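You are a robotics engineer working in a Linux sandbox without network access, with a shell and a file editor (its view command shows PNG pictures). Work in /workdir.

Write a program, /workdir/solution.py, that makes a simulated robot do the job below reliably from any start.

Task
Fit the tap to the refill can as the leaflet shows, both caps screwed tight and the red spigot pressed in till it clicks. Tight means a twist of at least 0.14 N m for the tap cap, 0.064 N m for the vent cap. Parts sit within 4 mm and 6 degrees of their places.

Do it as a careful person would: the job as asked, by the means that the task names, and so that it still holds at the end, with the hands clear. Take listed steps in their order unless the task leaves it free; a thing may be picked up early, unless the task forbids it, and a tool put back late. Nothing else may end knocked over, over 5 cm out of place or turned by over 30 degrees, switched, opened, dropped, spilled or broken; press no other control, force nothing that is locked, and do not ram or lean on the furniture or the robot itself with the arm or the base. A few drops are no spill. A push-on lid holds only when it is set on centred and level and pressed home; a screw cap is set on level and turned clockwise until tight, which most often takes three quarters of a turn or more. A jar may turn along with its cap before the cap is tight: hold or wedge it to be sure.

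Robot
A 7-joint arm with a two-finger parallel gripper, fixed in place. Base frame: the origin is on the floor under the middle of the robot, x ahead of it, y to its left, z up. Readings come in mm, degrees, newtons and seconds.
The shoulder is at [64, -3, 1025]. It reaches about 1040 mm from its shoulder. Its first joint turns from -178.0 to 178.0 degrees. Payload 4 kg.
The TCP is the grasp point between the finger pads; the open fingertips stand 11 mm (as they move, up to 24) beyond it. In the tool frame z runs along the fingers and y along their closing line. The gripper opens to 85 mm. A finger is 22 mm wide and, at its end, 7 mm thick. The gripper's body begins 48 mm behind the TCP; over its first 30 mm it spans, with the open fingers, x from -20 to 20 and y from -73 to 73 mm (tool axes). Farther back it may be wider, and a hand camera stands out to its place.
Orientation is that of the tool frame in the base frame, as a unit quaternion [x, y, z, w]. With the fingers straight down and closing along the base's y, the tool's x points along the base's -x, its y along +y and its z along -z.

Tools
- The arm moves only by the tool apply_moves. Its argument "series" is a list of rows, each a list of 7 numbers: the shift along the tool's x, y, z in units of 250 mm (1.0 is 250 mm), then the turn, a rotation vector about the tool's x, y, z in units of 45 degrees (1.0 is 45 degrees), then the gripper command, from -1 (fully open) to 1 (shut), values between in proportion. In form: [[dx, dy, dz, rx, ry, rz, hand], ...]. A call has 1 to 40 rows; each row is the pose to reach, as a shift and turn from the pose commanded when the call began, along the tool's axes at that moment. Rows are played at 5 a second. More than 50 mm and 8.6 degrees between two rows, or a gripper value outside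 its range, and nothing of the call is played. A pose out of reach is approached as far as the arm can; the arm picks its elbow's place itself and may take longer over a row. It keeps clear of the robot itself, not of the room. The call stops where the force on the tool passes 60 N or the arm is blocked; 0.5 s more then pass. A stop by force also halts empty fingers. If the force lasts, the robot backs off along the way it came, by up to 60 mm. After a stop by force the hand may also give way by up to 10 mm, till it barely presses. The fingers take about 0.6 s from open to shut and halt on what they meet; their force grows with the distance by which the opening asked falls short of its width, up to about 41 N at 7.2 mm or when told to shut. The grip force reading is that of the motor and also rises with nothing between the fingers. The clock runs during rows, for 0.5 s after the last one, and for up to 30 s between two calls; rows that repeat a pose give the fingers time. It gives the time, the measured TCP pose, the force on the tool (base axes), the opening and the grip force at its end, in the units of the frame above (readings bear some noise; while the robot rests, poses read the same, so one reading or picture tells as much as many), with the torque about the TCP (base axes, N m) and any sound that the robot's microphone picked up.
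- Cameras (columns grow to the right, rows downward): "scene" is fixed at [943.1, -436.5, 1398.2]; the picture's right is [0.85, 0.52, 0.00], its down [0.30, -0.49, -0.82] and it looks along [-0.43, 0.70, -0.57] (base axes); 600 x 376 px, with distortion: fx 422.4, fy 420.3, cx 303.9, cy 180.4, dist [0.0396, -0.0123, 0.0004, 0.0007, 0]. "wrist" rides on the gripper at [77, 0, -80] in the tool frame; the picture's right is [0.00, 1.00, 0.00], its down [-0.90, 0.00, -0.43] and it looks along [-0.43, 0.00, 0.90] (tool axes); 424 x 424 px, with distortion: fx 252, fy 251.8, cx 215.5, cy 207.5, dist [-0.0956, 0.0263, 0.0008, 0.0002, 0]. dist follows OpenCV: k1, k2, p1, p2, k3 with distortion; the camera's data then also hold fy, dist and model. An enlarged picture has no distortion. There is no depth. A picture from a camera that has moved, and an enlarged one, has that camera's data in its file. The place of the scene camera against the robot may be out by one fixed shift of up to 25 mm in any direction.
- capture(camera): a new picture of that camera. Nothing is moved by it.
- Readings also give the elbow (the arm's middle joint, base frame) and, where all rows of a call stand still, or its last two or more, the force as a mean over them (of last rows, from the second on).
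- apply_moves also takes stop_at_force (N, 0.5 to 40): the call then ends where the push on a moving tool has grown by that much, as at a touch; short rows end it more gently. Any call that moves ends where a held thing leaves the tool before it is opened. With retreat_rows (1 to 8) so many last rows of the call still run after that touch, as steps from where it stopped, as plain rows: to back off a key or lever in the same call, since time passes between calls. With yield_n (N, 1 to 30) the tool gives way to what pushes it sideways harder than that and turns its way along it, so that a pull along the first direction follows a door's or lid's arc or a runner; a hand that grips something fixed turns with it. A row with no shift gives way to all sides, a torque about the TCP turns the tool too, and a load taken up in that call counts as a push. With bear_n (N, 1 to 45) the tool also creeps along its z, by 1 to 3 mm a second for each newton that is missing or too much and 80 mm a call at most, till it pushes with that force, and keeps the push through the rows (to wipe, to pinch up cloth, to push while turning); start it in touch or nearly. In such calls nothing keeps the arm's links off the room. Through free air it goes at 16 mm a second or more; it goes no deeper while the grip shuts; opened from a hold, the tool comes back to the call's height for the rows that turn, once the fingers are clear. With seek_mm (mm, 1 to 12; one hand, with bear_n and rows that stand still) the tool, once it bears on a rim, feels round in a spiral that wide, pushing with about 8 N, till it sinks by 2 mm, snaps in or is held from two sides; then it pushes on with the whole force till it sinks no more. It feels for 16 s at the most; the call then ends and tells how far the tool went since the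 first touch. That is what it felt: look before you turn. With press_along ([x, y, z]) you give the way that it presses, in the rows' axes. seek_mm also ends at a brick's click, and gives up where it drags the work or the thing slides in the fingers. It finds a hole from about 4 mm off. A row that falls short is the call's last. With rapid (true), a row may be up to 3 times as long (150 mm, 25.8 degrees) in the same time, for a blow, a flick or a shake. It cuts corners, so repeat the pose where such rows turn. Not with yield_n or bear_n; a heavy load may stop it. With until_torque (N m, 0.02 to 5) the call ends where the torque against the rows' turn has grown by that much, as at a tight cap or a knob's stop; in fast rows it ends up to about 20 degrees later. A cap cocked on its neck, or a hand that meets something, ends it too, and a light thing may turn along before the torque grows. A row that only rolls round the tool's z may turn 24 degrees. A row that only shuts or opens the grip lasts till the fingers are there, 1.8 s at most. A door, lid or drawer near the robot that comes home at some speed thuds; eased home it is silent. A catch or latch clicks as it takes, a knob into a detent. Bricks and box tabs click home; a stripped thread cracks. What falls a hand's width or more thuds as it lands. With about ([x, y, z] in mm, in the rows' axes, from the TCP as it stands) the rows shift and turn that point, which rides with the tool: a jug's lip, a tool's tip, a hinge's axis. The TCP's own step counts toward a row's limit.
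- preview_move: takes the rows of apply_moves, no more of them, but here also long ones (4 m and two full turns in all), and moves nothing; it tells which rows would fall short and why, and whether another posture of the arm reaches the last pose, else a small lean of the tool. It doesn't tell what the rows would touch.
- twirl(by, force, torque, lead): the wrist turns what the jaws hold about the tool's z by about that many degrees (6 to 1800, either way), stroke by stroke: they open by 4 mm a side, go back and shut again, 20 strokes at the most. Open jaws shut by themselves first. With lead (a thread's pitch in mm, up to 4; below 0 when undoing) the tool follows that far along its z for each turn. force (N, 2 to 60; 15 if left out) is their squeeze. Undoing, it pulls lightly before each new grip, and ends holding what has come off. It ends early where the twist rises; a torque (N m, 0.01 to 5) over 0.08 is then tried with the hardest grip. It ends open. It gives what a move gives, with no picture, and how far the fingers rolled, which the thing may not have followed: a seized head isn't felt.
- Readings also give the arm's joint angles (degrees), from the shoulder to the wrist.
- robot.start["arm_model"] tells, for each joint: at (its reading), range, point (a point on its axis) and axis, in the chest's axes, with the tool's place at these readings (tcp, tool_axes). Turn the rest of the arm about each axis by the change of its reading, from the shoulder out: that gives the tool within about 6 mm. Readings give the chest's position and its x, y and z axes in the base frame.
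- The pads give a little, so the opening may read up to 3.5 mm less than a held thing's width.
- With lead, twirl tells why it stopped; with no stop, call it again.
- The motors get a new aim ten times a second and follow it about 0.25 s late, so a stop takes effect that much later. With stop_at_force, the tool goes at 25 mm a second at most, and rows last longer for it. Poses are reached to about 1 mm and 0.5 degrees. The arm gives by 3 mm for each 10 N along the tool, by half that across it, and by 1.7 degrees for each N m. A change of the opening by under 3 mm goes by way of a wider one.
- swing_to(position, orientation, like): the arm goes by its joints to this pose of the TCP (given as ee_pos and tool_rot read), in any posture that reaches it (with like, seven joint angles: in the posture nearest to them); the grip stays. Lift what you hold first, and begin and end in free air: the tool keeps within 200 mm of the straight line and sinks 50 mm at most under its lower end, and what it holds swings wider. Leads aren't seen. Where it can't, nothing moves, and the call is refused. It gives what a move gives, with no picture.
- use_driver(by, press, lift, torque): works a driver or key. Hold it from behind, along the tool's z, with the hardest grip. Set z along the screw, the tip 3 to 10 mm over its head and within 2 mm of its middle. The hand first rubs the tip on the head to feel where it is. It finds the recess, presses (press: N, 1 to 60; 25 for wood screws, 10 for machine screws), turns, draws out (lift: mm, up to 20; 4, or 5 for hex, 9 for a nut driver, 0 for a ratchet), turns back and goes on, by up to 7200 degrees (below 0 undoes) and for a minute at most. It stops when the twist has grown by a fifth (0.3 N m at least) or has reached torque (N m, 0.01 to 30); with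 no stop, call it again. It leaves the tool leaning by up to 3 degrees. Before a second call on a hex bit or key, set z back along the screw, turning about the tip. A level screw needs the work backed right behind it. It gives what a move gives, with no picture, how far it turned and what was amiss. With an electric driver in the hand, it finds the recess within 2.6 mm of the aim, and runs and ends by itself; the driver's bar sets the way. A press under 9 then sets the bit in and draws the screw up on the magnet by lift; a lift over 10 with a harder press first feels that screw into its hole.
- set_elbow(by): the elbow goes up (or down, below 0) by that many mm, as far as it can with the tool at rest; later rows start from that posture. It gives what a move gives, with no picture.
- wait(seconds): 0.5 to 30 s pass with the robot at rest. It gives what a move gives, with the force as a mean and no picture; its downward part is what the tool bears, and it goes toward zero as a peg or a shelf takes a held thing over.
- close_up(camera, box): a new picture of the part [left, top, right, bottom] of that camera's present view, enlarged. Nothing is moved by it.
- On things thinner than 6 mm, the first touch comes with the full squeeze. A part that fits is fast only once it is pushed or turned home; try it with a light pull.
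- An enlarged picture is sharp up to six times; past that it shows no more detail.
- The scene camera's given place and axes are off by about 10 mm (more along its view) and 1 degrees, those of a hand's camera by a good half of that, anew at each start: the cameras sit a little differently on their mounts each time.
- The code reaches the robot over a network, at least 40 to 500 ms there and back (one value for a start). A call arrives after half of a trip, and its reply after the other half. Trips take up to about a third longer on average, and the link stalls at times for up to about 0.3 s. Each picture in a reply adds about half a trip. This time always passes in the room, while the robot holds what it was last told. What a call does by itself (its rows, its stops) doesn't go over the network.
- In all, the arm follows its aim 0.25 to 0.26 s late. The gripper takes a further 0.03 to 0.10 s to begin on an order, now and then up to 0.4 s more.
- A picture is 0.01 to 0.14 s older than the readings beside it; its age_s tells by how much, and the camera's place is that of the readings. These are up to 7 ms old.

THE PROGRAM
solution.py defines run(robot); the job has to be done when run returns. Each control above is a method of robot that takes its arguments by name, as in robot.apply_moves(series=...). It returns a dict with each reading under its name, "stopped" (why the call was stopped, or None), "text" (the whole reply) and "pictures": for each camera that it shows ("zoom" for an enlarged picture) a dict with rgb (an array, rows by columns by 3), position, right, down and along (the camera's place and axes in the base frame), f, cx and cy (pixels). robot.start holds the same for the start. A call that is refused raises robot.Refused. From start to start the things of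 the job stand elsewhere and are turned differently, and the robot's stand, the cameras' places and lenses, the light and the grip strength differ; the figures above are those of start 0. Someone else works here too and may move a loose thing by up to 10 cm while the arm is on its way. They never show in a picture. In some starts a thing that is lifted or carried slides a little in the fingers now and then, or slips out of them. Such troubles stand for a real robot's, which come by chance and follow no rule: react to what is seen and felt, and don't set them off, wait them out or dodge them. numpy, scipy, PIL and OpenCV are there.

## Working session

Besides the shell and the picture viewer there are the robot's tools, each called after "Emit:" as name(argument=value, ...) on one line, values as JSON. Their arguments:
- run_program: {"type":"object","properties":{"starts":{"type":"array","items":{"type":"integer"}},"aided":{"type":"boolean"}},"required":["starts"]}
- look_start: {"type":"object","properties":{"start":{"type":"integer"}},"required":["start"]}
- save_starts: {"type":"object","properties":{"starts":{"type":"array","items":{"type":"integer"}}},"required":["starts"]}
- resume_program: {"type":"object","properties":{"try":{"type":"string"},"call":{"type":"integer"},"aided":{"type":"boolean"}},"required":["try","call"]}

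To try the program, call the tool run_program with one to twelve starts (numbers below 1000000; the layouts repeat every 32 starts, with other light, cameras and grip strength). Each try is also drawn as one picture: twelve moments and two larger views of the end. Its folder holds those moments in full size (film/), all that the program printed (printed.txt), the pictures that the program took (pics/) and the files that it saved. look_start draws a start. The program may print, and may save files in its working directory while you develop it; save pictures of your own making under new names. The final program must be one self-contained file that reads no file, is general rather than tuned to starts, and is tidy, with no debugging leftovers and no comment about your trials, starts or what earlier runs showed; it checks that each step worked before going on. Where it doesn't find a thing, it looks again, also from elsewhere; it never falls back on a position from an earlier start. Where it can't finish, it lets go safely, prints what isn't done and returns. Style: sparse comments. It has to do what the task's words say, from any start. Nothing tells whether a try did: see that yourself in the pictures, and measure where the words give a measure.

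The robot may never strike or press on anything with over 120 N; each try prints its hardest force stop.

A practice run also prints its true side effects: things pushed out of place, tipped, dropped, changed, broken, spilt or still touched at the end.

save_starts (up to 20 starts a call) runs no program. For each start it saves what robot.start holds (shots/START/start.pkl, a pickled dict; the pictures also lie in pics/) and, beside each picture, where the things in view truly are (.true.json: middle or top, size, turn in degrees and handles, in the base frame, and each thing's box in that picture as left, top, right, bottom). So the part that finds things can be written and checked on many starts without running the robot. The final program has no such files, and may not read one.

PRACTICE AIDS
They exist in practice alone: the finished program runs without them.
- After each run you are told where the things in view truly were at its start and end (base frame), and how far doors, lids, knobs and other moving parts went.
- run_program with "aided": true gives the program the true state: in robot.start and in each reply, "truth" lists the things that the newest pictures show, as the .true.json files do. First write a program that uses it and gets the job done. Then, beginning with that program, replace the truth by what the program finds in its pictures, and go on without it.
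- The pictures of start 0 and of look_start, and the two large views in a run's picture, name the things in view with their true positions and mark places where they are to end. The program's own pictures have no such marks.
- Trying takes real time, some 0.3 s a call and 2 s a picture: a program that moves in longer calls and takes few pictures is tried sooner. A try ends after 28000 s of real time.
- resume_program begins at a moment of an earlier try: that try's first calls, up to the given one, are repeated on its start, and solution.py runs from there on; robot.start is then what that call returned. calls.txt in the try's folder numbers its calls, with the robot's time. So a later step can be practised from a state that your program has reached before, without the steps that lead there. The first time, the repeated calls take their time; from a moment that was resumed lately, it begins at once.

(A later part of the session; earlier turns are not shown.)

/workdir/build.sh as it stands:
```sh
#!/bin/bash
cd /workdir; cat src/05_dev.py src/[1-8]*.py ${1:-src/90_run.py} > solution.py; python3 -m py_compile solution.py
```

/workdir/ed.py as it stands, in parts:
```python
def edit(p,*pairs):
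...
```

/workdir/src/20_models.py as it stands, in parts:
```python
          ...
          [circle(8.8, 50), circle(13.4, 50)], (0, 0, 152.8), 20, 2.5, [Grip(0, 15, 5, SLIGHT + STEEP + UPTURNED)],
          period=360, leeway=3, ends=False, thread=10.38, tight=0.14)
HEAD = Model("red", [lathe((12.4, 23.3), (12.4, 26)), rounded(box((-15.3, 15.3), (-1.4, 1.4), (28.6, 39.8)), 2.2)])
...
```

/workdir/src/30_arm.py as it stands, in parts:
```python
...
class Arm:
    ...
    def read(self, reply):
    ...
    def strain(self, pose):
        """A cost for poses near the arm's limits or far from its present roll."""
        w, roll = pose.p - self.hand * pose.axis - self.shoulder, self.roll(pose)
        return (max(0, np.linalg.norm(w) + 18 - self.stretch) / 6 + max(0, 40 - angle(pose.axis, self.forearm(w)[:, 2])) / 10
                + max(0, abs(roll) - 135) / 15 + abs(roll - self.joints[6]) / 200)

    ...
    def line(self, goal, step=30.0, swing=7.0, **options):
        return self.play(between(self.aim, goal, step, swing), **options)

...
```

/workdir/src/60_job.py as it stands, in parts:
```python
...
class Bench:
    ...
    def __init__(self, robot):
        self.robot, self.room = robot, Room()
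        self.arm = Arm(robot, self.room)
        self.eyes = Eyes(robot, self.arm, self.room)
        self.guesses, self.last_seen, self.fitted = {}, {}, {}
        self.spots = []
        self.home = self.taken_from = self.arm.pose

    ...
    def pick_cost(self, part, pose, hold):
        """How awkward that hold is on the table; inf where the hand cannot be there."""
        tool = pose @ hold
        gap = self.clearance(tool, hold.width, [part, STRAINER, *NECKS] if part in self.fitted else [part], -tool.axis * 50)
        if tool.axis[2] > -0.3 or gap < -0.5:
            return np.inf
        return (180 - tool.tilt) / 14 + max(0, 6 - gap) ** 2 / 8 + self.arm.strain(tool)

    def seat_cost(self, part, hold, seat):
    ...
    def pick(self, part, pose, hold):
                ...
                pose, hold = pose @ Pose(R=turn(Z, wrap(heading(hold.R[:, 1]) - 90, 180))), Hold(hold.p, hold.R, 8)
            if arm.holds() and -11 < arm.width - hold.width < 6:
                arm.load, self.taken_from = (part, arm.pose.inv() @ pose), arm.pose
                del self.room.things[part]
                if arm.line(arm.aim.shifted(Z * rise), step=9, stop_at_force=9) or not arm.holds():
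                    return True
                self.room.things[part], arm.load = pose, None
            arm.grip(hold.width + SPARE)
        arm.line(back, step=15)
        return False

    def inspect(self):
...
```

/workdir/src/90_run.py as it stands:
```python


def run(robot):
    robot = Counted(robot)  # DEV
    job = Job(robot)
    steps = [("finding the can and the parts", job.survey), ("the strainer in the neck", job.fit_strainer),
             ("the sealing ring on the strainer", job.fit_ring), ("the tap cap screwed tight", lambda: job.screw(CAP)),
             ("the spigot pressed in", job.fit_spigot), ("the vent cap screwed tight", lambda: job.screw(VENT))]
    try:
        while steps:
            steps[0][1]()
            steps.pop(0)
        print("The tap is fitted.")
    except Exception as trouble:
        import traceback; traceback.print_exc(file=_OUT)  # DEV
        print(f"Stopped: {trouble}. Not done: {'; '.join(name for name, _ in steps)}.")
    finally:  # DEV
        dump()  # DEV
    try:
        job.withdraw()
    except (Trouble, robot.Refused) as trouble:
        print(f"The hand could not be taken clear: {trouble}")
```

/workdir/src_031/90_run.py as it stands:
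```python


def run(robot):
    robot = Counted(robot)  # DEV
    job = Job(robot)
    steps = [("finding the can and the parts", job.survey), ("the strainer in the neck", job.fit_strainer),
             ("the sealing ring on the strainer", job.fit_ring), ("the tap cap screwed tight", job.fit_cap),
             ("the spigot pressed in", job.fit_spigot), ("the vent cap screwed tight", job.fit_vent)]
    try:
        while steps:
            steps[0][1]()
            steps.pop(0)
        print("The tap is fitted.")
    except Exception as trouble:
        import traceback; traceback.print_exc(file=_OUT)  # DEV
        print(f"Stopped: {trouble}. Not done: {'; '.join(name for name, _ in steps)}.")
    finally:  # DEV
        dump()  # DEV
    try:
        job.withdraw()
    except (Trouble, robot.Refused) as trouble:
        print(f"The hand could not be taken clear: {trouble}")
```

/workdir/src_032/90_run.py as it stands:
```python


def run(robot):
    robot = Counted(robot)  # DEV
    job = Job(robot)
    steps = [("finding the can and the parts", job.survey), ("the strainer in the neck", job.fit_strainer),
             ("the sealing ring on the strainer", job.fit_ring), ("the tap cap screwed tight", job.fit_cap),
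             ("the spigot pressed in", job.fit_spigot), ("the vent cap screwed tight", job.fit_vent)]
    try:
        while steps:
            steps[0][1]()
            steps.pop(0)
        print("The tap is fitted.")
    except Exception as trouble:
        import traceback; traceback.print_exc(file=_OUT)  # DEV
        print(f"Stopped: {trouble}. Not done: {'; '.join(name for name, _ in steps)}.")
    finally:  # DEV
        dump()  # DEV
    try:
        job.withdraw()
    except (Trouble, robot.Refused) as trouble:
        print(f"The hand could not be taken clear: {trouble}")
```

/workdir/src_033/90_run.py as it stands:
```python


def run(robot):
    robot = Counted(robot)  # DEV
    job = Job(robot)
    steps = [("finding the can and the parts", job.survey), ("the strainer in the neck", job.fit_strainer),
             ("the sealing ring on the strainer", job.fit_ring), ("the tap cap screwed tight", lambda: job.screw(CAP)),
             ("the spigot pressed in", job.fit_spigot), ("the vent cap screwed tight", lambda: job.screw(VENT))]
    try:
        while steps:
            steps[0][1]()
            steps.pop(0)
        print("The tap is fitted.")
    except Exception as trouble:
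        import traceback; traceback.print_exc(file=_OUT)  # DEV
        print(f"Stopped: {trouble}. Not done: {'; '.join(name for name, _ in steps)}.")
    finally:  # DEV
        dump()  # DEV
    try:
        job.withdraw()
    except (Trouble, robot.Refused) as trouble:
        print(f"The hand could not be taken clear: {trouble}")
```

Emit:
run_program(starts=[71,96])

```text
start 71: the program ran to its end; ended at 86 s after 22 calls; force stops 0; side effects: none; picture: runs/035_start71/film.png
truly, at the start (base frame, mm): refill can middle [513.0, 503.0, 823.0], turned -124.0 degrees; strainer cup middle [485.0, 306.0, 761.0], turned 148.0 degrees; sealing ring middle [638.0, 192.0, 764.0], turned -48.0 degrees; tap cap middle [656.0, 371.0, 765.0], turned -85.0 degrees; tap spigot middle [707.0, 144.0, 771.0], turned -23.0 degrees; vent cap middle [750.0, 69.0, 748.0], turned -54.0 degrees
truly, at the end (base frame, mm): refill can middle [513.0, 503.0, 823.0], turned -124.0 degrees; strainer cup middle [485.0, 306.0, 761.0], turned 148.0 degrees; sealing ring middle [638.0, 192.0, 764.0], turned -48.0 degrees; tap cap middle [656.0, 371.0, 765.0], turned -85.0 degrees; tap spigot middle [707.0, 144.0, 771.0], turned -23.0 degrees; vent cap middle [750.0, 69.0, 748.0], turned -54.0 degrees
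[0] start [117.5 -23.9  73.1  90.5  23.   96.3 136.8]
[0] travel 14 100.0 [ 637.5   143.21 1179.67] 90
[5] !! ['untangle', 'travel']  {'out of reach, approached as far as the arm can': 'row 1'}
[5] !! untangle [131.7  -9.  112.2 102.9  28.2  19.5  67.2] [ 637.1  143.4 1180.2]
[11] !! untangled [ 13.1   5.3  -0.9 101.4   1.1  17.6  89. ] [ 637.6  143.3 1179.3]
[11] travel 10 100.0 [ 492.81  250.   1154.8 ] 60
[14] after overview [27.8 22.1 -3.3 59.2  1.1 93.1 59.6]
[14] travel 10 100.0 [ 575.25  297.59 1179.67] 90
[26] flipped [ 42.7   4.9  14.2 101.7 173.5 -18.  -84. ] [ 575.1  297.5 1179.6]
[26] travel 14 100.0 [ 552.2    86.82 1124.8 ] 45
[30] moved flipped [  20.2   22.8   29.    66.5  157.   -90.7 -126.4] [ 551.3   86.6 1126.1]
[30] travel 13 100.0 [ 645.96  103.28 1179.67] 90
[34] !! untangle [ 30.1   4.9  22.  101.8 172.6 -18.4 -83.7] [ 645.2  103.5 1179.7]
[43] !! untangled [  8.    5.3  -1.8 101.3  -0.4  17.8  90.4] [ 646.2  102.7 1179.9]
[43] travel 24 100.0 [ 442.82  321.39 1154.8 ] -90
[49] after [ 47.9  22.3  13.6  59.3  -5.3  93.4 -86. ] [ 442.6  321.9 1153.9]
[49] travel 9 100.0 [ 575.25  297.59 1179.67] -90
[61] flipped [  16.3    5.9  -15.3  100.9 -172.2  -17.9   83.2] [ 575.9  297.5 1179.6]
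[61] travel 10 100.0 [ 552.2    86.82 1124.8 ] -45
[65] !! ['run', '<module>']  {'out of reach, approached as far as the arm can': 'row 1'}
[65] moved flipped [ -22.6   28.2  -45.9   64.4 -170.9  -87.7  119.6] [ 551.6   87.4 1125.1]
[65] travel 10 100.0 [ 645.8   104.14 1179.67] -90
[69] !! ['untangle', 'travel']  {'out of reach, approached as far as the arm can': 'row 1'}
[69] !! untangle [ -31.     9.2  -47.4  100.3 -152.5  -19.5   66.3] [ 646.1  104.9 1177.5]
[78] !! untangled [ 14.9   5.1   5.5 101.3  -2.7  18.2 -87.5] [ 645.7  104.3 1179.8]
[78] travel 29 100.0 [ 442.82  321.39 1154.8 ] 90
[86] !! ['travel', 'overview']  {'out of reach, approached as far as the arm can': 'row 1'}
[86] after [ 22.2  24.7 -31.9  58.7  13.7  94.   80.7] [ 442.   320.2 1155. ]

start 96: the program ran to its end; ended at 79 s after 19 calls; force stops 0; side effects: none; picture: runs/035_start96/film.png
truly, at the start (base frame, mm): refill can middle [499.0, 398.0, 823.0], turned -178.0 degrees; strainer cup middle [645.0, 232.0, 761.0], turned 80.0 degrees; sealing ring middle [663.0, 31.0, 764.0], turned -49.0 degrees; tap cap middle [661.0, -78.0, 767.0], turned 17.0 degrees; tap spigot middle [551.0, 185.0, 761.0], turned -62.0 degrees; vent cap middle [741.0, -23.0, 758.0], turned -158.0 degrees; soap bar middle [103.0, 499.0, 751.0], turned -41.0 degrees; sample flask middle [169.0, 559.0, 750.0], turned -48.0 degrees
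truly, at the end (base frame, mm): refill can middle [499.0, 398.0, 823.0], turned -178.0 degrees; strainer cup middle [645.0, 232.0, 761.0], turned 80.0 degrees; sealing ring middle [663.0, 31.0, 764.0], turned -49.0 degrees; tap cap middle [661.0, -78.0, 767.0], turned 17.0 degrees; tap spigot middle [551.0, 185.0, 761.0], turned -62.0 degrees; vent cap middle [741.0, -23.0, 758.0], turned -158.0 degrees
[0] start [ 64.9   4.8  -0.4  91.8   0.   83.4 114.7]
[0] travel 14 100.0 [ 492.91  249.8  1154.8 ] 60
[4] after overview [42.6 22.4 22.4 59.5 -9.3 93.9 66.7]
[4] travel 10 100.0 [ 575.39  297.42 1179.74] 90
[17] flipped [ 44.9   4.9  16.7 102.1 171.8 -17.5 -82.3] [ 575.3  297.8 1179.3]
[17] travel 14 100.0 [ 552.3    86.62 1124.8 ] 45
[21] moved flipped [  20.7   23.5   30.2   65.9  156.4  -91.4 -126.5] [ 552.1   87.  1124.4]
[21] travel 13 100.0 [ 646.01  103.64 1179.74] 90
[25] !! untangle [ 31.3   4.6  23.3 101.6 172.7 -18.9 -83.5] [ 644.2  101.7 1182. ]
[35] !! untangled [  6.1   5.4  -4.  101.3   0.7  17.7  89.6] [ 646.2  103.7 1179.3]
[35] travel 24 100.0 [ 442.92  321.19 1154.8 ] -90
[40] after [ 47.7  22.   14.1  59.2  -5.8  93.6 -85.4] [ 443.7  319.3 1157. ]
[40] travel 9 100.0 [ 575.39  297.42 1179.74] -90
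[53] flipped [  16.5    5.8  -15.1  101.  -172.   -17.7   82.8] [ 575.5  297.3 1180.1]
[53] travel 10 100.0 [ 552.3    86.62 1124.8 ] -45
[58] !! ['run', '<module>']  {'out of reach, approached as far as the arm can': 'row 1'}
[58] moved flipped [ -22.7   29.2  -48.    63.7 -169.1  -88.5  118.4] [ 552.6   88.8 1124.1]
[58] travel 10 100.0 [ 645.66  105.61 1179.74] -90
[62] !! ['untangle', 'travel']  {'out of reach, approached as far as the arm can': 'row 1'}
[62] !! untangle [ -31.5    8.8  -47.5  100.1 -154.6  -19.6   68. ] [ 644.9  103.7 1180.8]
[70] !! untangled [  8.4   5.3  -1.8 101.1   0.7  18.1 -90.5] [ 645.5  105.6 1179.7]
[70] travel 29 100.0 [ 442.92  321.19 1154.8 ] 90
[79] !! ['travel', 'overview']  {'out of reach, approached as far as the arm can': 'row 1'}
[79] after [ 23.   24.6 -30.8  58.6  13.4  93.8  80.8] [ 442.8  321.  1155.1]
```

```bash
cd /workdir && ./build.sh
```

```text
(no output)
```

Emit:
run_program(starts=[97,99,100,101,107,108])

```text
start 97: the program ran to its end; ended at 750 s after 362 calls; force stops 0; side effects: none; picture: runs/036_start97/film.png
truly, at the start (base frame, mm): refill can middle [482.0, 478.0, 823.0], turned 58.0 degrees; strainer cup middle [604.0, 383.0, 761.0], turned 1.0 degrees; sealing ring middle [667.0, 171.0, 764.0], turned -45.0 degrees; tap cap middle [574.0, 287.0, 765.0], turned -122.0 degrees; tap spigot middle [774.0, 122.0, 771.0], turned -16.0 degrees; vent cap middle [493.0, 306.0, 748.0], turned 108.0 degrees
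truly, at the end (base frame, mm): refill can middle [482.0, 478.0, 823.0], turned 58.0 degrees; tap cap middle [451.0, 420.0, 918.0], turned 53.0 degrees; tap spigot middle [448.0, 423.0, 941.0], turned 54.0 degrees; vent cap middle [498.0, 503.0, 896.0], turned 36.0 degrees
The tap is fitted.

start 99: the program ran to its end; ended at 694 s after 324 calls; force stops 0; side effects: none; picture: runs/036_start99/film.png
truly, at the start (base frame, mm): refill can middle [328.0, 371.0, 823.0], turned -36.0 degrees; strainer cup middle [483.0, 273.0, 761.0], turned 74.0 degrees; sealing ring middle [568.0, 75.0, 764.0], turned -39.0 degrees; tap cap middle [498.0, 169.0, 765.0], turned 138.0 degrees; tap spigot middle [681.0, -23.0, 761.0], turned -165.0 degrees; vent cap middle [483.0, 437.0, 748.0], turned -51.0 degrees
truly, at the end (base frame, mm): refill can middle [327.0, 371.0, 823.0], turned -38.0 degrees; tap cap middle [275.0, 408.0, 918.0], turned -26.0 degrees; tap spigot middle [276.0, 411.0, 941.0], turned -26.0 degrees; vent cap middle [351.0, 352.0, 896.0], turned -91.0 degrees
The tap is fitted.

start 100: the program ran to its end; ended at 769 s after 395 calls; force stops 0; side effects: none; picture: runs/036_start100/film.png
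truly, at the start (base frame, mm): refill can middle [424.0, 563.0, 823.0], turned 22.0 degrees; strainer cup middle [548.0, 264.0, 761.0], turned -89.0 degrees; sealing ring middle [674.0, 153.0, 764.0], turned -41.0 degrees; tap cap middle [508.0, 439.0, 765.0], turned -24.0 degrees; tap spigot middle [620.0, 356.0, 761.0], turned -133.0 degrees; vent cap middle [650.0, 284.0, 748.0], turned -95.0 degrees
truly, at the end (base frame, mm): refill can middle [419.0, 571.0, 823.0], turned 7.0 degrees; tap cap middle [355.0, 560.0, 918.0], turned 3.0 degrees; tap spigot middle [355.0, 563.0, 941.0], turned -177.0 degrees; vent cap middle [449.0, 574.0, 896.0], turned 66.0 degrees
The tap is fitted.

start 101: the program ran to its end; ended at 712 s after 381 calls; force stops 0; side effects: none; picture: runs/036_start101/film.png
truly, at the start (base frame, mm): refill can middle [455.0, 333.0, 823.0], turned -3.0 degrees; strainer cup middle [743.0, -71.0, 761.0], turned -134.0 degrees; sealing ring middle [623.0, 55.0, 764.0], turned -45.0 degrees; tap cap middle [839.0, 50.0, 769.0], turned 62.0 degrees; tap spigot middle [641.0, 206.0, 761.0], turned -179.0 degrees; vent cap middle [578.0, 241.0, 748.0], turned -1.0 degrees
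truly, at the end (base frame, mm): refill can middle [458.0, 332.0, 823.0], turned -14.0 degrees; tap cap middle [394.0, 345.0, 918.0], turned -20.0 degrees; tap spigot middle [395.0, 348.0, 941.0], turned 159.0 degrees; vent cap middle [487.0, 325.0, 896.0], turned -68.0 degrees
The tap is fitted.

start 107: the program ran to its end; ended at 815 s after 405 calls; force stops 0; side effects: none; picture: runs/036_start107/film.png
truly, at the start (base frame, mm): refill can middle [409.0, 548.0, 823.0], turned 31.0 degrees; strainer cup middle [559.0, 404.0, 761.0], turned -31.0 degrees; sealing ring middle [603.0, 238.0, 764.0], turned -45.0 degrees; tap cap middle [830.0, 201.0, 765.0], turned 132.0 degrees; tap spigot middle [710.0, 99.0, 761.0], turned 68.0 degrees; vent cap middle [778.0, 316.0, 752.0], turned -42.0 degrees
truly, at the end (base frame, mm): refill can middle [410.0, 548.0, 823.0], turned 31.0 degrees; tap cap middle [355.0, 512.0, 918.0], turned 19.0 degrees; tap spigot middle [354.0, 515.0, 941.0], turned 20.0 degrees; vent cap middle [436.0, 564.0, 896.0], turned -36.0 degrees
The tap is fitted.

start 108: the program ran to its end; ended at 758 s after 385 calls; force stops 0; side effects: none; picture: runs/036_start108/film.png
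truly, at the start (base frame, mm): refill can middle [322.0, 441.0, 823.0], turned 165.0 degrees; strainer cup middle [413.0, 265.0, 761.0], turned 89.0 degrees; sealing ring middle [550.0, 137.0, 764.0], turned -40.0 degrees; tap cap middle [512.0, 319.0, 765.0], turned 66.0 degrees; tap spigot middle [482.0, 113.0, 761.0], turned -70.0 degrees; vent cap middle [638.0, 288.0, 753.0], turned 100.0 degrees; soap bar middle [-4.0, 605.0, 751.0], turned -41.0 degrees
truly, at the end (base frame, mm): refill can middle [321.0, 442.0, 823.0], turned 163.0 degrees; tap cap middle [385.0, 426.0, 918.0], turned 158.0 degrees; tap spigot middle [383.0, 423.0, 941.0], turned -22.0 degrees; vent cap middle [292.0, 451.0, 896.0], turned 153.0 degrees; soap bar middle [-4.0, 605.0, 751.0], turned -41.0 degrees
The tap is fitted.
```

```bash
cd /workdir; cp -r src src_036; python3 sm.py 36 | cut -c1-1500
```

```text
036_start100 [764] The tap is fitted. 
   [120]ex stra -0.6,0.9,131.7 t0 | [130]centred 46.6 | [144]ex stra -0.7,1.4,131.6 t0 | [153]centred 47.3 | [167]ex stra -0.6,1.2,131.6 t0 | [196]in hand [-0.98 -0.79 -1.33] [ 6.18 -3.16 -4.52] 0.83 0.85 0.95 46.2 | [216]lowered [-0.26 0.34 5.47] 0.6 [-0.4 -0.7 0.3] False | [229]ex seal -0.8,1.9,169.1 t0 | [250]centred 47.6 | [264]ex seal 0.5,-0.1,169.4 t0 | TURNED 748 T[0.58] regrips 3 | [476]ex tap -0.1,0.3,152.4 t0 y-4 | [522]lowered [ 0.38 -0.46 -4.93] 0.2 [-0.5 -0.2 0.4] True | [526] [lower, fit_spigot] row 10: {heard: snap} | [543]ex spig -0.2,0.3,179.6 t0 y-4 | [570]pick vent 7/7 | [740]target [-7.66 23.53 0. ] -14.97 0.88 0.82 | TURNED 453 T[0.31, 0.28, 0.41, 0.44] regrips 6 | [764]ex vent 94.7,-0.0,147.5 t1 
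036_start101 [708] The tap is fitted. 
   [113]lowered [0.36 0.05 8.34] 0.3 [-0.1 -0.1 0.2] False | [126]ex stra -0.7,-2.4,137.8 t10 | [139]pick strainer 0/10 | [173]ex stra 0.1,-0.7,131.3 t0 | [200]in hand [-0.06 0.31 -0.75] [-5.25 -1.63 -0.01] 0.86 0.87 0.92 46.8 | [228]ex seal 0.6,-1.4,169.0 t0 | [256]rec tap tilt 11.4 sup 1.0 ov 0.95 | [256]pick tap 21/15 | TURNED 747 T[0.34, 0.54, 0.89] regrips 3 | [455]ex tap 0.1,0.0,152.7 t0 y-6 | [506]lowered [-0.65 0.05 -6.04] 0.9 [-0.6 0. -0.3] True | [509] [lower, fit_spigot] row 9: {heard: snap} | [525]ex spig 0.3,-0.2,179.8 t0 y173 | TURNED 453 T[0.25, 0.53, 0.41, 0.43, 0.22, 0.23, 0.15, 0.53, 0.29] regrips 4 | [708]ex vent 94.9,0.3,148.4 t1 
036_start107 [811] The tap is fitted. 
   [87] [follow, carry] row 9: the held thing left the tool | [111]rec strainer tilt 81.0 sup 0.93 ov 0.81 | [111]pick strainer 63/18 | [152]lowered [-0.22 -0.22 8.92] 1.7 [ 0.3 -0.3 0.8] False | [166]ex stra -0.5,1.1,131.3 t0 | [175]centred 47.7 | [189]ex stra -0.6,0.8,131.4 t0 | [234]lowered [ 0.12 -0.51 -0.99] 0.3 [ 0. -0.5 3.5] True | [248]ex seal -0.2,0.8,168.9 t1 | [274]pick tap 21/21 | TURNED 754 T[0.47, 0.62] regrips 3 | [459]ex tap -0.2,0.2,152.1 t0 y-12 | [506]in hand [-0. 0.03 6.63] [-0.07 0.78 0.37] 1.0 0.96 0.62 8.0 | [514]lowered [ 0.18 -0.06 -4.85] 0.9 [0.8 0.8 0.9] True | [518] [lower, fit_spigot] row 10: {heard: snap} | [534]ex spig 0.0,0.4,179.3 t0 y-10 | [562]rec vent tilt 88.6 sup 0.96 ov 0.84 | [562]pick vent 108/19 | [580]put down [55 | [609]rec vent tilt 90.2 sup 0.99 ov 0.78 | [609]pick vent 72/18 | TURNED 459 T[0.01, -0.06, 0.36, 0.35, 0.31, 0.04, 0.15, 0.29, 0.39, 0.35, 0.23] regrips 6 | [811]ex vent 95.0,0.3,147.3 t0 
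036_start108 [758] The tap is fitted. 
   [114]ex stra -1.3,-0.1,131.5 t0 | [125]centred 46.4 | [139]ex stra 0.0,-0.1,131.3 t0 | [201]ex seal 0.4,-0.2,169.2 t0 | TURNED 746 T[0.65] regrips 2 | [394]ex tap -0.2,-0.3,152.5 t0 y-5 | [445]lowered [-0.51 -0.25 -4.24] 0.8 [ 0.5 -0.7 0.1] True | [449] [lower, fit_spigot] row 9: {heard: snap} | [464]ex spig 0.3,-0.1,179.6 t1 y-5 | [492]rec vent tilt 29.4 sup 0.99 ov 0.94 | [492]pick vent 28/15 | [515] [follow, carry] row 31: the held thing left the tool{heard: thud} | [540]rec vent tilt 88.5 sup 0.97 ov 0.88 | [540]pick vent 54/35 | [554]hover [ 0.8 -0.08 0. ] 0.98 0.37 | TURNED 456 T[0.4, 0.31, 0.35, 0.27, 0.13, 0.15, 0.14, 0.4, 0.28] regrips 5 | [749]ex vent 94.8,-0.2,148.3 t0 
036_start97 [740] The tap is fitted. 
   [113]ex stra 0.8,0.6,130.9 t0 | [122]centred 47.2 | [134]ex stra 0.0,0.1,131.0 t0 | [158]in hand [-0.98 0.63 -0.5 ] [-6.25 -0.41 -0.53] 0.8 0.84 0.94 46.9 | [191]ex seal 0.1,1.1,168.4 t1 | [227]hover [ 0.41 -0.32 0. ] 0.0 0.0 | [238]rec tap tilt 0.1 sup 0.02 ov 0.0 | [290]pick tap 7/7 | TURNED 749 T[0.41, 0.66] regrips 2 | [458]ex tap -0.4,-0.2,152.7 t0 y-5 | [475]pick spigot 7/7 | [511]lowered [-0.14 0.06 -4.69] 0.7 [ 2.9 2. -0.1] True | [514] [lower, fit_spigot] row 12: {heard: snap} | [532]ex spig -0.4,-0.3,180.1 t0 y176 | TURNED 451 T[0.27, 0.27, 0.2, 0.11, 0.42, 0.21, 0.24, 0.18, 0.19] regrips 5 | [740]ex vent 95.0,-0.5,147.7 t0 
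036_start99 [688] The tap is fitted. 
   [124]ex stra -0.3,-0.3,131.3 t0 | [195]ex seal -0.5,-0.9,168.9 t0 | TURNED 727 T[0.23, 0.44, 0.83] regrips 2 | [406]ex tap -0.2,-0.1,152.7 t0 y12 | [434]hover [0.21 0.48 0. ] 0.96 0.43 | [465]lowered [ 0.1 -0.49 -3.76] 1.1 [ 0.4 0.2 -0.1] True | [468] [lower, fit_spigot] row 11: {heard: snap} | [486]ex spig -0.3,0.2,180.3 t0 y-167 | TURNED 453 T[0.19, 0.2, 0.44, 0.31, 0.29, 0.32, 0.27, 0.12, 0.34] regrips 4 | [688]ex vent 94.7,0.1,147.9 t1 
```

```bash
cd /workdir && cat > /tmp/e6.py <<'E'
exec(open('/workdir/ed.py').read())
edit('20_models.py',('thread=10.38','thread=10.45'))
edit('60_job.py',
('''        self.spots = []
''','''        self.spots, self.failed_picks = [], []
'''),
('''        return (180 - tool.tilt) / 14 + max(0, 6 - gap) ** 2 / 8 + self.arm.strain(tool)
''','''        failed = sum(np.linalg.norm(q.p - tool.p) < 25 and abs(q.R[:, 1] @ tool.R[:, 1]) > 0.85 for q in self.failed_picks)
        return (180 - tool.tilt) / 14 + max(0, 6 - gap) ** 2 / 8 + self.arm.strain(tool) + 5 * failed
'''),
('''        arm.line(back, step=15)
        return False
''','''        self.failed_picks.append(tool)
        arm.line(back, step=15)
        return False
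'''))
E
python3 /tmp/e6.py && ./build.sh
```

```text
(no output)
```

Emit:
run_program(starts=[106,109,111,134,136,135])

```text
start 106: the program ran to its end; ended at 796 s after 382 calls; force stops 0; side effects: none; picture: runs/037_start106/film.png
truly, at the start (base frame, mm): refill can middle [396.0, 355.0, 823.0], turned 145.0 degrees; strainer cup middle [514.0, 227.0, 761.0], turned 145.0 degrees; sealing ring middle [589.0, 114.0, 764.0], turned -52.0 degrees; tap cap middle [507.0, 475.0, 765.0], turned 26.0 degrees; tap spigot middle [481.0, 171.0, 761.0], turned 28.0 degrees; vent cap middle [609.0, 285.0, 748.0], turned 35.0 degrees
truly, at the end (base frame, mm): refill can middle [400.0, 361.0, 823.0], turned 140.0 degrees; tap cap middle [452.0, 322.0, 918.0], turned 141.0 degrees; tap spigot middle [450.0, 319.0, 941.0], turned -38.0 degrees; vent cap middle [377.0, 380.0, 896.0], turned -29.0 degrees
The tap is fitted.

start 109: the program ran to its end; ended at 772 s after 350 calls; force stops 0; side effects: none; picture: runs/037_start109/film.png
truly, at the start (base frame, mm): refill can middle [361.0, 342.0, 823.0], turned 17.0 degrees; strainer cup middle [418.0, 190.0, 761.0], turned -153.0 degrees; sealing ring middle [518.0, 114.0, 764.0], turned -53.0 degrees; tap cap middle [649.0, 186.0, 775.0], turned -147.0 degrees; tap spigot middle [633.0, 22.0, 761.0], turned 30.0 degrees; vent cap middle [472.0, 242.0, 748.0], turned 25.0 degrees; tap parts board middle [591.0, 117.0, 758.0], turned -53.0 degrees; tap leaflet middle [708.0, 340.0, 873.0], turned -45.0 degrees
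truly, at the end (base frame, mm): refill can middle [363.0, 341.0, 823.0], turned 10.0 degrees; tap cap middle [300.0, 326.0, 918.0], turned 11.0 degrees; tap spigot middle [299.0, 329.0, 941.0], turned 11.0 degrees; vent cap middle [393.0, 346.0, 896.0], turned -95.0 degrees; tap parts board middle [591.0, 117.0, 758.0], turned -53.0 degrees; tap leaflet middle [708.0, 340.0, 873.0], turned -45.0 degrees
The tap is fitted.

start 111: the program ran to its end; ended at 679 s after 372 calls; force stops 0; side effects: none; picture: runs/037_start111/film.png
truly, at the start (base frame, mm): refill can middle [625.0, 244.0, 823.0], turned -136.0 degrees; strainer cup middle [801.0, 55.0, 771.0], turned -24.0 degrees; sealing ring middle [687.0, 105.0, 764.0], turned -43.0 degrees; tap cap middle [730.0, 171.0, 775.0], turned -45.0 degrees; tap spigot middle [777.0, -40.0, 761.0], turned 51.0 degrees; vent cap middle [668.0, 28.0, 748.0], turned 158.0 degrees
truly, at the end (base frame, mm): refill can middle [626.0, 247.0, 823.0], turned -137.0 degrees; tap cap middle [671.0, 294.0, 918.0], turned -135.0 degrees; tap spigot middle [674.0, 292.0, 941.0], turned 45.0 degrees; vent cap middle [604.0, 227.0, 896.0], turned 127.0 degrees
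The tap is fitted.

start 134: the program ran to its end; ended at 739 s after 380 calls; force stops 0; side effects: none; picture: runs/037_start134/film.png
truly, at the start (base frame, mm): refill can middle [494.0, 482.0, 823.0], turned -9.0 degrees; strainer cup middle [820.0, 188.0, 761.0], turned -69.0 degrees; sealing ring middle [639.0, 274.0, 764.0], turned -45.0 degrees; tap cap middle [687.0, 407.0, 772.0], turned 71.0 degrees; tap spigot middle [622.0, 197.0, 761.0], turned -11.0 degrees; vent cap middle [733.0, 165.0, 752.0], turned -135.0 degrees
truly, at the end (base frame, mm): refill can middle [495.0, 487.0, 823.0], turned -15.0 degrees; tap cap middle [431.0, 501.0, 918.0], turned -13.0 degrees; tap spigot middle [432.0, 504.0, 941.0], turned -12.0 degrees; vent cap middle [524.0, 479.0, 896.0], turned -21.0 degrees
The tap is fitted.

start 136: the program ran to its end; ended at 855 s after 436 calls; force stops 0; side effects: none; picture: runs/037_start136/film.png
truly, at the start (base frame, mm): refill can middle [474.0, 531.0, 823.0], turned -88.0 degrees; strainer cup middle [545.0, 330.0, 761.0], turned 31.0 degrees; sealing ring middle [627.0, 207.0, 764.0], turned -52.0 degrees; tap cap middle [633.0, 397.0, 765.0], turned 138.0 degrees; tap spigot middle [725.0, 137.0, 771.0], turned -48.0 degrees; vent cap middle [773.0, 59.0, 748.0], turned -171.0 degrees
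truly, at the end (base frame, mm): refill can middle [474.0, 530.0, 823.0], turned -88.0 degrees; tap cap middle [468.0, 595.0, 918.0], turned -87.0 degrees; tap spigot middle [472.0, 595.0, 941.0], turned 93.0 degrees; vent cap middle [475.0, 500.0, 896.0], turned 139.0 degrees
The tap is fitted.

start 135: the program ran to its end; ended at 1101 s after 550 calls; force stops 0; side effects: none; picture: runs/037_start135/film.png
truly, at the start (base frame, mm): refill can middle [513.0, 503.0, 823.0], turned -124.0 degrees; strainer cup middle [485.0, 306.0, 761.0], turned 148.0 degrees; sealing ring middle [638.0, 192.0, 764.0], turned -48.0 degrees; tap cap middle [656.0, 371.0, 765.0], turned -85.0 degrees; tap spigot middle [707.0, 144.0, 771.0], turned -23.0 degrees; vent cap middle [750.0, 69.0, 748.0], turned -54.0 degrees
truly, at the end (base frame, mm): refill can middle [512.0, 506.0, 823.0], turned -126.0 degrees; tap cap middle [548.0, 561.0, 918.0], turned -130.0 degrees; tap spigot middle [550.0, 558.0, 941.0], turned 50.0 degrees; vent cap middle [495.0, 482.0, 896.0], turned -65.0 degrees
The tap is fitted.
```

```bash
cd /workdir; python3 sm.py 37 | cut -c1-1700
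```

```text
037_start106 [787] The tap is fitted. 
   [73]pick strainer 14/14 | [103]lowered [-1.17 0.44 4.29] 0.1 [0.5 0. 0.9] False | [118]ex stra -0.5,-0.3,131.2 t0 | [151] [follow, carry] row 8: the held thing left the tool | [209]lowered [ 0.74 -0.56 -1.72] 0.7 [ 0. -0.6 1.2] True | [222]ex seal -0.6,-1.3,169.2 t0 | TURNED 751 T[0.54, 0.54] regrips 3 | [442]ex tap -0.1,-0.2,152.6 t0 y2 | [482] [follow, carry] row 15: the held thing left the tool | [513]pick spigot 7/7 | [545]lowered [ 0.58 -0.48 -4.99] 0.4 [-0.1 -1. 0.1] True | [548] [lower, fit_spigot] row 9: {heard: snap} | [566]ex spig -0.1,-0.6,180.0 t0 y-177 | TURNED 454 T[0.31, 0.32, 0.22, 0.14, 0.18, 0.09, 0.39, 0.38, 0.25] regrips 5 | [787]ex vent 94.6,-0.3,147.9 t0 
037_start109 [763] The tap is fitted. 
   [82]hover [0.01 0.37 0. ] 0.01 0.0 | [97]rec strainer tilt 88.5 sup 0.17 ov 0.19 | [133]pick strainer 21/21 | [169]lowered [-0.23 -0.56 5.26] 0.9 [-0.1 -1.3 0.8] False | [185]ex stra 0.0,0.4,130.8 t0 | [243]ex seal -0.3,1.4,168.7 t1 | TURNED 749 T[0.34, 0.34, 0.49, 1.04] regrips 2 | [462]ex tap 0.1,-0.2,152.3 t0 y0 | [522]lowered [ 0.28 0.51 -4.45] 0.2 [1.7 0.4 0.4] True | [526] [lower, fit_spigot] row 10: {heard: snap} | [545]ex spig -0.0,-0.6,179.7 t0 y1 | TURNED 460 T[0.28, 0.53, 0.42, 0.35, 0.32, 0.2, 0.27, 0.47, 0.39] regrips 4 | [763]ex vent 94.9,0.3,147.9 t0 
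037_start111 [671] The tap is fitted. 
   [68]pick strainer 14/13 | [109]ex stra -0.1,0.3,131.1 t0 | [122]pick sealing 7/4 | [138]in hand [-0.3 -0.94 -2.3 ] [ 8.93 -5.08 8.97] 0.75 0.84 0.96 46.8 | [171]ex seal -0.6,-0.5,168.7 t0 | [195]pick tap 28/28 | TURNED 750 T[0.17, 0.08, -0.03, -0.01, 0.39, 0.62] regrips 5 | [404]ex tap 0.1,-0.0,152.8 t0 y1 | [419]pick spigot 7/7 | [454]lowered [ 0.31 0.19 -4.83] 0.3 [ 0.1 -0.1 -0.2] True | [457] [lower, fit_spigot] row 12: {heard: snap} | [474]ex spig -0.3,0.2,180.2 t0 y-178 | TURNED 478 T[0.33, 0.27, 0.21, 0.22, 0.18, 0.26, 0.21, 0.13, 0.07, 0.2] regrips 5 | [671]ex vent 94.8,0.2,148.1 t1 
037_start134 [735] The tap is fitted. 
   [67]pick strainer 21/21 | [110]ex stra -0.5,0.3,131.6 t0 | [154]lowered [ 0.42 0.23 -1.69] 0.1 [-0.2 -0.7 3.6] True | [167]ex seal -1.0,0.5,169.2 t1 | [194]rec tap tilt 13.3 sup 0.98 ov 0.92 | [194]pick tap 7/18 | TURNED 752 T[0.22, 0.65] regrips 3 | [395]ex tap -0.3,-0.1,153.0 t0 y2 | [420]hover [ 0.04 -0.08 0. ] 0.98 0.39 | [448]lowered [ 1.07 -0.28 -4.79] 0.4 [ 2.7 0. -0.2] True | [451] [lower, fit_spigot] row 7: {heard: snap} | [468]ex spig -0.7,-0.5,179.9 t0 y4 | [495]rec vent tilt 89.6 sup 0.91 ov 0.87 | [495]pick vent 90/0 | [515]put down [68 | [543]rec vent tilt 88.9 sup 0.86 ov 0.8 | [543]pick vent 36/53 | [586]in hand [-0.04 -0.04 -0.42] [ 0.41 -7.13 -0.14] 0.94 0.94 0.55 25.1 | TURNED 462 T[0.11, 0.38, 0.48, 0.35, 0.3, 0.2, 0.18, 0.41, 0.46] regrips 4 | [735]ex vent 95.0,-0.5,148.7 t0 
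037_start135 [1101] The tap is fitted. 
   [73]pick strainer 14/14 | [122]ex stra 1.0,1.1,131.0 t0 | [135]centred 47.7 | [150]ex stra -0.0,-0.2,131.1 t0 | [163]pick sealing 14/15 | [196]lowered [ 0.15 0.91 -0.96] 0.8 [2.9 1. 2.1] True | [211]ex seal 0.7,0.9,168.6 t1 | [239]pick tap 14/14 | [250]hover [-0.39 1.72 0. ] 0.18 0.04 | [281]pick tap 45/45 | [308]target [ 0.39 -1.02 0. ] 0.08 0.0 1.0 | [341]target [ 0.48 -0.33 0. ] 0.19 0.0 0.99 | [343]target [0. 0. 0.] 0.0 0.0 1.0 | [359]check [-0.46 0.63 0. ] 0.53 | [386]ex tap -0.1,-0.3,162.9 t0 y43 | [392]check [-0.55 0.82 0. ] 0.73 | [516]target [ 0.02 -0.15 0. ] 0.06 0.54 0.53 | [541]check [-0.29 0.04 0. ] 0.48 | [568]ex tap -0.1,0.1,156.4 t0 y-99 | [598]target [-0.12 -0. 0. ] 0.33 0.5 0.73 | TURNED 760 T[0.21, 0.2, 0.11, 0.17, 0.07, 0.23, 0.37, 0.45] regrips 12 | [702]ex tap -0.1,0.0,152.3 t0 y-4 | [717]pick spigot 21/21 | [758]lowered [ 0.36 0.32 -5.96] 0.4 [-0.4 -0.2 0.3] True | [761] [lower, fit_spigot] row 8: {heard: snap} | [778]ex spig -0.1,-0.4,179.6 t0 y176 | [834] [follow, carry] row 12: the held thing left the tool | [887] [follow, carry] row 29: the held thing left the tool | [1054]target [ 0.5 -0.31 0. ] -0.16 0.52 0.91 | [1056]target [0.11 0.11 0. ] -0.0 0.48 0.9 | [1060]target [0.42 0.93 0. ] 0.02 0.47 0.68 | TURNED 454 T[0.21, 0.15, 0.12, 0.28, 0.22, 0.24, 0.11, 0.08, 0.12] regrips 4 | [1091]ex vent 94.9,-0.0,148.2 t0 
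037_start136 [855] The tap is fitted. 
   [62]pick strainer 14/14 | [106]ex stra 1.3,0.3,131.6 t0 | [116]centred 46.6 | [131]ex stra -0.9,-0.3,131.0 t0 | [145]pick sealing 14/14 | [192]ex seal -0.5,0.1,169.2 t2 | [240]put down [49 | [245] [follow, carry] row 9: the held thing left the tool | [271]pick tap 14/14 | TURNED 753 T[0.24, 0.13, 0.53, 0.66] regrips 7 | [528]ex tap -0.4,0.1,152.3 t0 y1 | [542]pick spigot 21/22 | [584]lowered [ 0.12 -0.51 -3.9 ] 2.1 [ 0.2 -0.1 -0.2] True | [587] [lower, fit_spigot] row 5: {heard: snap} | [587]lowered [-0.21 -0.25 4.27] 2.3 [-1.3 -2.1 0.2] False | [606]ex spig -0.2,0.4,179.6 t0 y-179 | [632]pick vent 7/7 | [639]hover [-0.31 -0.17 0. ] 0.0 0.0 | [653]rec vent tilt 0.0 sup 0.0 ov 0.0 | [680]pick vent 21/21 | TURNED 461 T[0.43, 0.38, 0.24, 0.2, 0.13, 0.26, 0.4, 0.27, 0.25] regrips 4 | [845]ex vent 94.6,0.2,148.2 t0 
```

```bash
cd /workdir && cp -r src src_037; sed -i 's/^DROP,MISS,ACROSS,HIGH=.*/DROP,MISS,ACROSS,HIGH=(.5,.5,.5,.5,.5),.1,.0,230/' e17.py; cat e17.py src/90_run.py > /tmp/r17.py; ./build.sh /tmp/r17.py
```

```text
(no output)
```

Emit:
run_program(starts=[129,131,132,133,139,140])

```text
start 129: the program ran to its end; ended at 925 s after 349 calls; force stops 0; side effects: none; picture: runs/038_start129/film.png
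truly, at the start (base frame, mm): refill can middle [482.0, 478.0, 823.0], turned 58.0 degrees; strainer cup middle [604.0, 383.0, 761.0], turned 1.0 degrees; sealing ring middle [667.0, 171.0, 764.0], turned -45.0 degrees; tap cap middle [574.0, 287.0, 765.0], turned -122.0 degrees; tap spigot middle [774.0, 122.0, 771.0], turned -16.0 degrees; vent cap middle [493.0, 306.0, 748.0], turned 108.0 degrees; soap bar middle [103.0, 640.0, 751.0], turned -41.0 degrees; sample flask middle [169.0, 700.0, 750.0], turned -48.0 degrees
truly, at the end (base frame, mm): refill can middle [483.0, 477.0, 823.0], turned 58.0 degrees; tap cap middle [452.0, 420.0, 918.0], turned 61.0 degrees; tap spigot middle [627.0, 338.0, 755.0], turned 43.0 degrees; vent cap middle [493.0, 306.0, 748.0], turned 108.0 degrees; soap bar middle [103.0, 640.0, 751.0], turned -41.0 degrees; sample flask middle [169.0, 700.0, 750.0], turned -48.0 degrees
Stopped: the spigot lies where the hand cannot take it. Not done: the spigot pressed in; the vent cap screwed tight.

start 131: the program ran to its end; ended at 531 s after 181 calls; force stops 0; side effects: none; picture: runs/038_start131/film.png
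truly, at the start (base frame, mm): refill can middle [328.0, 371.0, 823.0], turned -36.0 degrees; strainer cup middle [483.0, 273.0, 761.0], turned 74.0 degrees; sealing ring middle [568.0, 75.0, 764.0], turned -39.0 degrees; tap cap middle [498.0, 169.0, 765.0], turned 138.0 degrees; tap spigot middle [681.0, -23.0, 761.0], turned -165.0 degrees; vent cap middle [483.0, 437.0, 748.0], turned -51.0 degrees
truly, at the end (base frame, mm): refill can middle [328.0, 371.0, 823.0], turned -36.0 degrees; strainer cup middle [270.0, 553.0, 759.0], turned -26.0 degrees; sealing ring middle [568.0, 75.0, 764.0], turned -39.0 degrees; tap cap middle [498.0, 169.0, 765.0], turned 138.0 degrees; tap spigot middle [681.0, -23.0, 761.0], turned -165.0 degrees; vent cap middle [483.0, 437.0, 748.0], turned -51.0 degrees
Stopped: the strainer was not found. Not done: the strainer in the neck; the sealing ring on the strainer; the tap cap screwed tight; the spigot pressed in; the vent cap screwed tight.

start 132: the program ran to its end; ended at 1259 s after 571 calls; force stops 0; side effects: none; picture: runs/038_start132/film.png
truly, at the start (base frame, mm): refill can middle [424.0, 563.0, 823.0], turned 22.0 degrees; strainer cup middle [548.0, 264.0, 761.0], turned -89.0 degrees; sealing ring middle [674.0, 153.0, 764.0], turned -41.0 degrees; tap cap middle [508.0, 439.0, 765.0], turned -24.0 degrees; tap spigot middle [620.0, 356.0, 761.0], turned -133.0 degrees; vent cap middle [650.0, 284.0, 748.0], turned -95.0 degrees
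truly, at the end (base frame, mm): refill can middle [423.0, 564.0, 823.0], turned 21.0 degrees; tap cap middle [363.0, 537.0, 918.0], turned 5.0 degrees; tap spigot middle [362.0, 541.0, 941.0], turned 6.0 degrees; vent cap middle [451.0, 575.0, 896.0], turned -99.0 degrees
The tap is fitted.

start 133: the program ran to its end; ended at 866 s after 362 calls; force stops 0; side effects: none; picture: runs/038_start133/film.png
truly, at the start (base frame, mm): refill can middle [455.0, 333.0, 823.0], turned -3.0 degrees; strainer cup middle [743.0, -71.0, 761.0], turned -134.0 degrees; sealing ring middle [623.0, 55.0, 764.0], turned -45.0 degrees; tap cap middle [839.0, 50.0, 769.0], turned 62.0 degrees; tap spigot middle [641.0, 206.0, 761.0], turned -179.0 degrees; vent cap middle [578.0, 241.0, 748.0], turned -1.0 degrees; soap bar middle [103.0, 499.0, 751.0], turned -41.0 degrees; sample flask middle [169.0, 559.0, 750.0], turned -48.0 degrees; soap paste tub middle [232.0, 628.0, 750.0], turned -45.0 degrees
truly, at the end (base frame, mm): refill can middle [456.0, 333.0, 823.0], turned -5.0 degrees; tap cap middle [391.0, 335.0, 918.0], turned -5.0 degrees; tap spigot middle [391.0, 339.0, 941.0], turned 176.0 degrees; vent cap middle [648.0, 316.0, 752.0], turned -68.0 degrees; soap bar middle [103.0, 499.0, 751.0], turned -41.0 degrees; sample flask middle [169.0, 559.0, 750.0], turned -48.0 degrees; soap paste tub middle [232.0, 628.0, 750.0], turned -45.0 degrees
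Stopped: the vent cap lies where the hand cannot take it. Not done: the vent cap screwed tight.

start 139: the program ran to its end; ended at 790 s after 297 calls; force stops 0; side effects: none; picture: runs/038_start139/film.png
truly, at the start (base frame, mm): refill can middle [409.0, 548.0, 823.0], turned 31.0 degrees; strainer cup middle [559.0, 404.0, 761.0], turned -31.0 degrees; sealing ring middle [603.0, 238.0, 764.0], turned -45.0 degrees; tap cap middle [830.0, 201.0, 765.0], turned 132.0 degrees; tap spigot middle [710.0, 99.0, 761.0], turned 68.0 degrees; vent cap middle [778.0, 316.0, 752.0], turned -42.0 degrees
truly, at the end (base frame, mm): refill can middle [411.0, 547.0, 823.0], turned 28.0 degrees; tap cap middle [355.0, 513.0, 918.0], turned 28.0 degrees; tap spigot middle [617.0, 205.0, 765.0], turned 47.0 degrees; vent cap middle [778.0, 316.0, 752.0], turned -42.0 degrees
Stopped: the spigot lies where the hand cannot take it. Not done: the spigot pressed in; the vent cap screwed tight.

start 140: the program ran to its end; ended at 1495 s after 585 calls; force stops 0; side effects: none; picture: runs/038_start140/film.png
truly, at the start (base frame, mm): refill can middle [322.0, 441.0, 823.0], turned 165.0 degrees; strainer cup middle [413.0, 265.0, 761.0], turned 89.0 degrees; sealing ring middle [550.0, 137.0, 764.0], turned -40.0 degrees; tap cap middle [512.0, 319.0, 765.0], turned 66.0 degrees; tap spigot middle [482.0, 113.0, 761.0], turned -70.0 degrees; vent cap middle [638.0, 288.0, 753.0], turned 100.0 degrees
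truly, at the end (base frame, mm): refill can middle [323.0, 443.0, 823.0], turned 163.0 degrees; tap cap middle [384.0, 427.0, 918.0], turned -164.0 degrees; tap spigot middle [385.0, 424.0, 941.0], turned -164.0 degrees; vent cap middle [294.0, 452.0, 896.0], turned -73.0 degrees
The tap is fitted.
```

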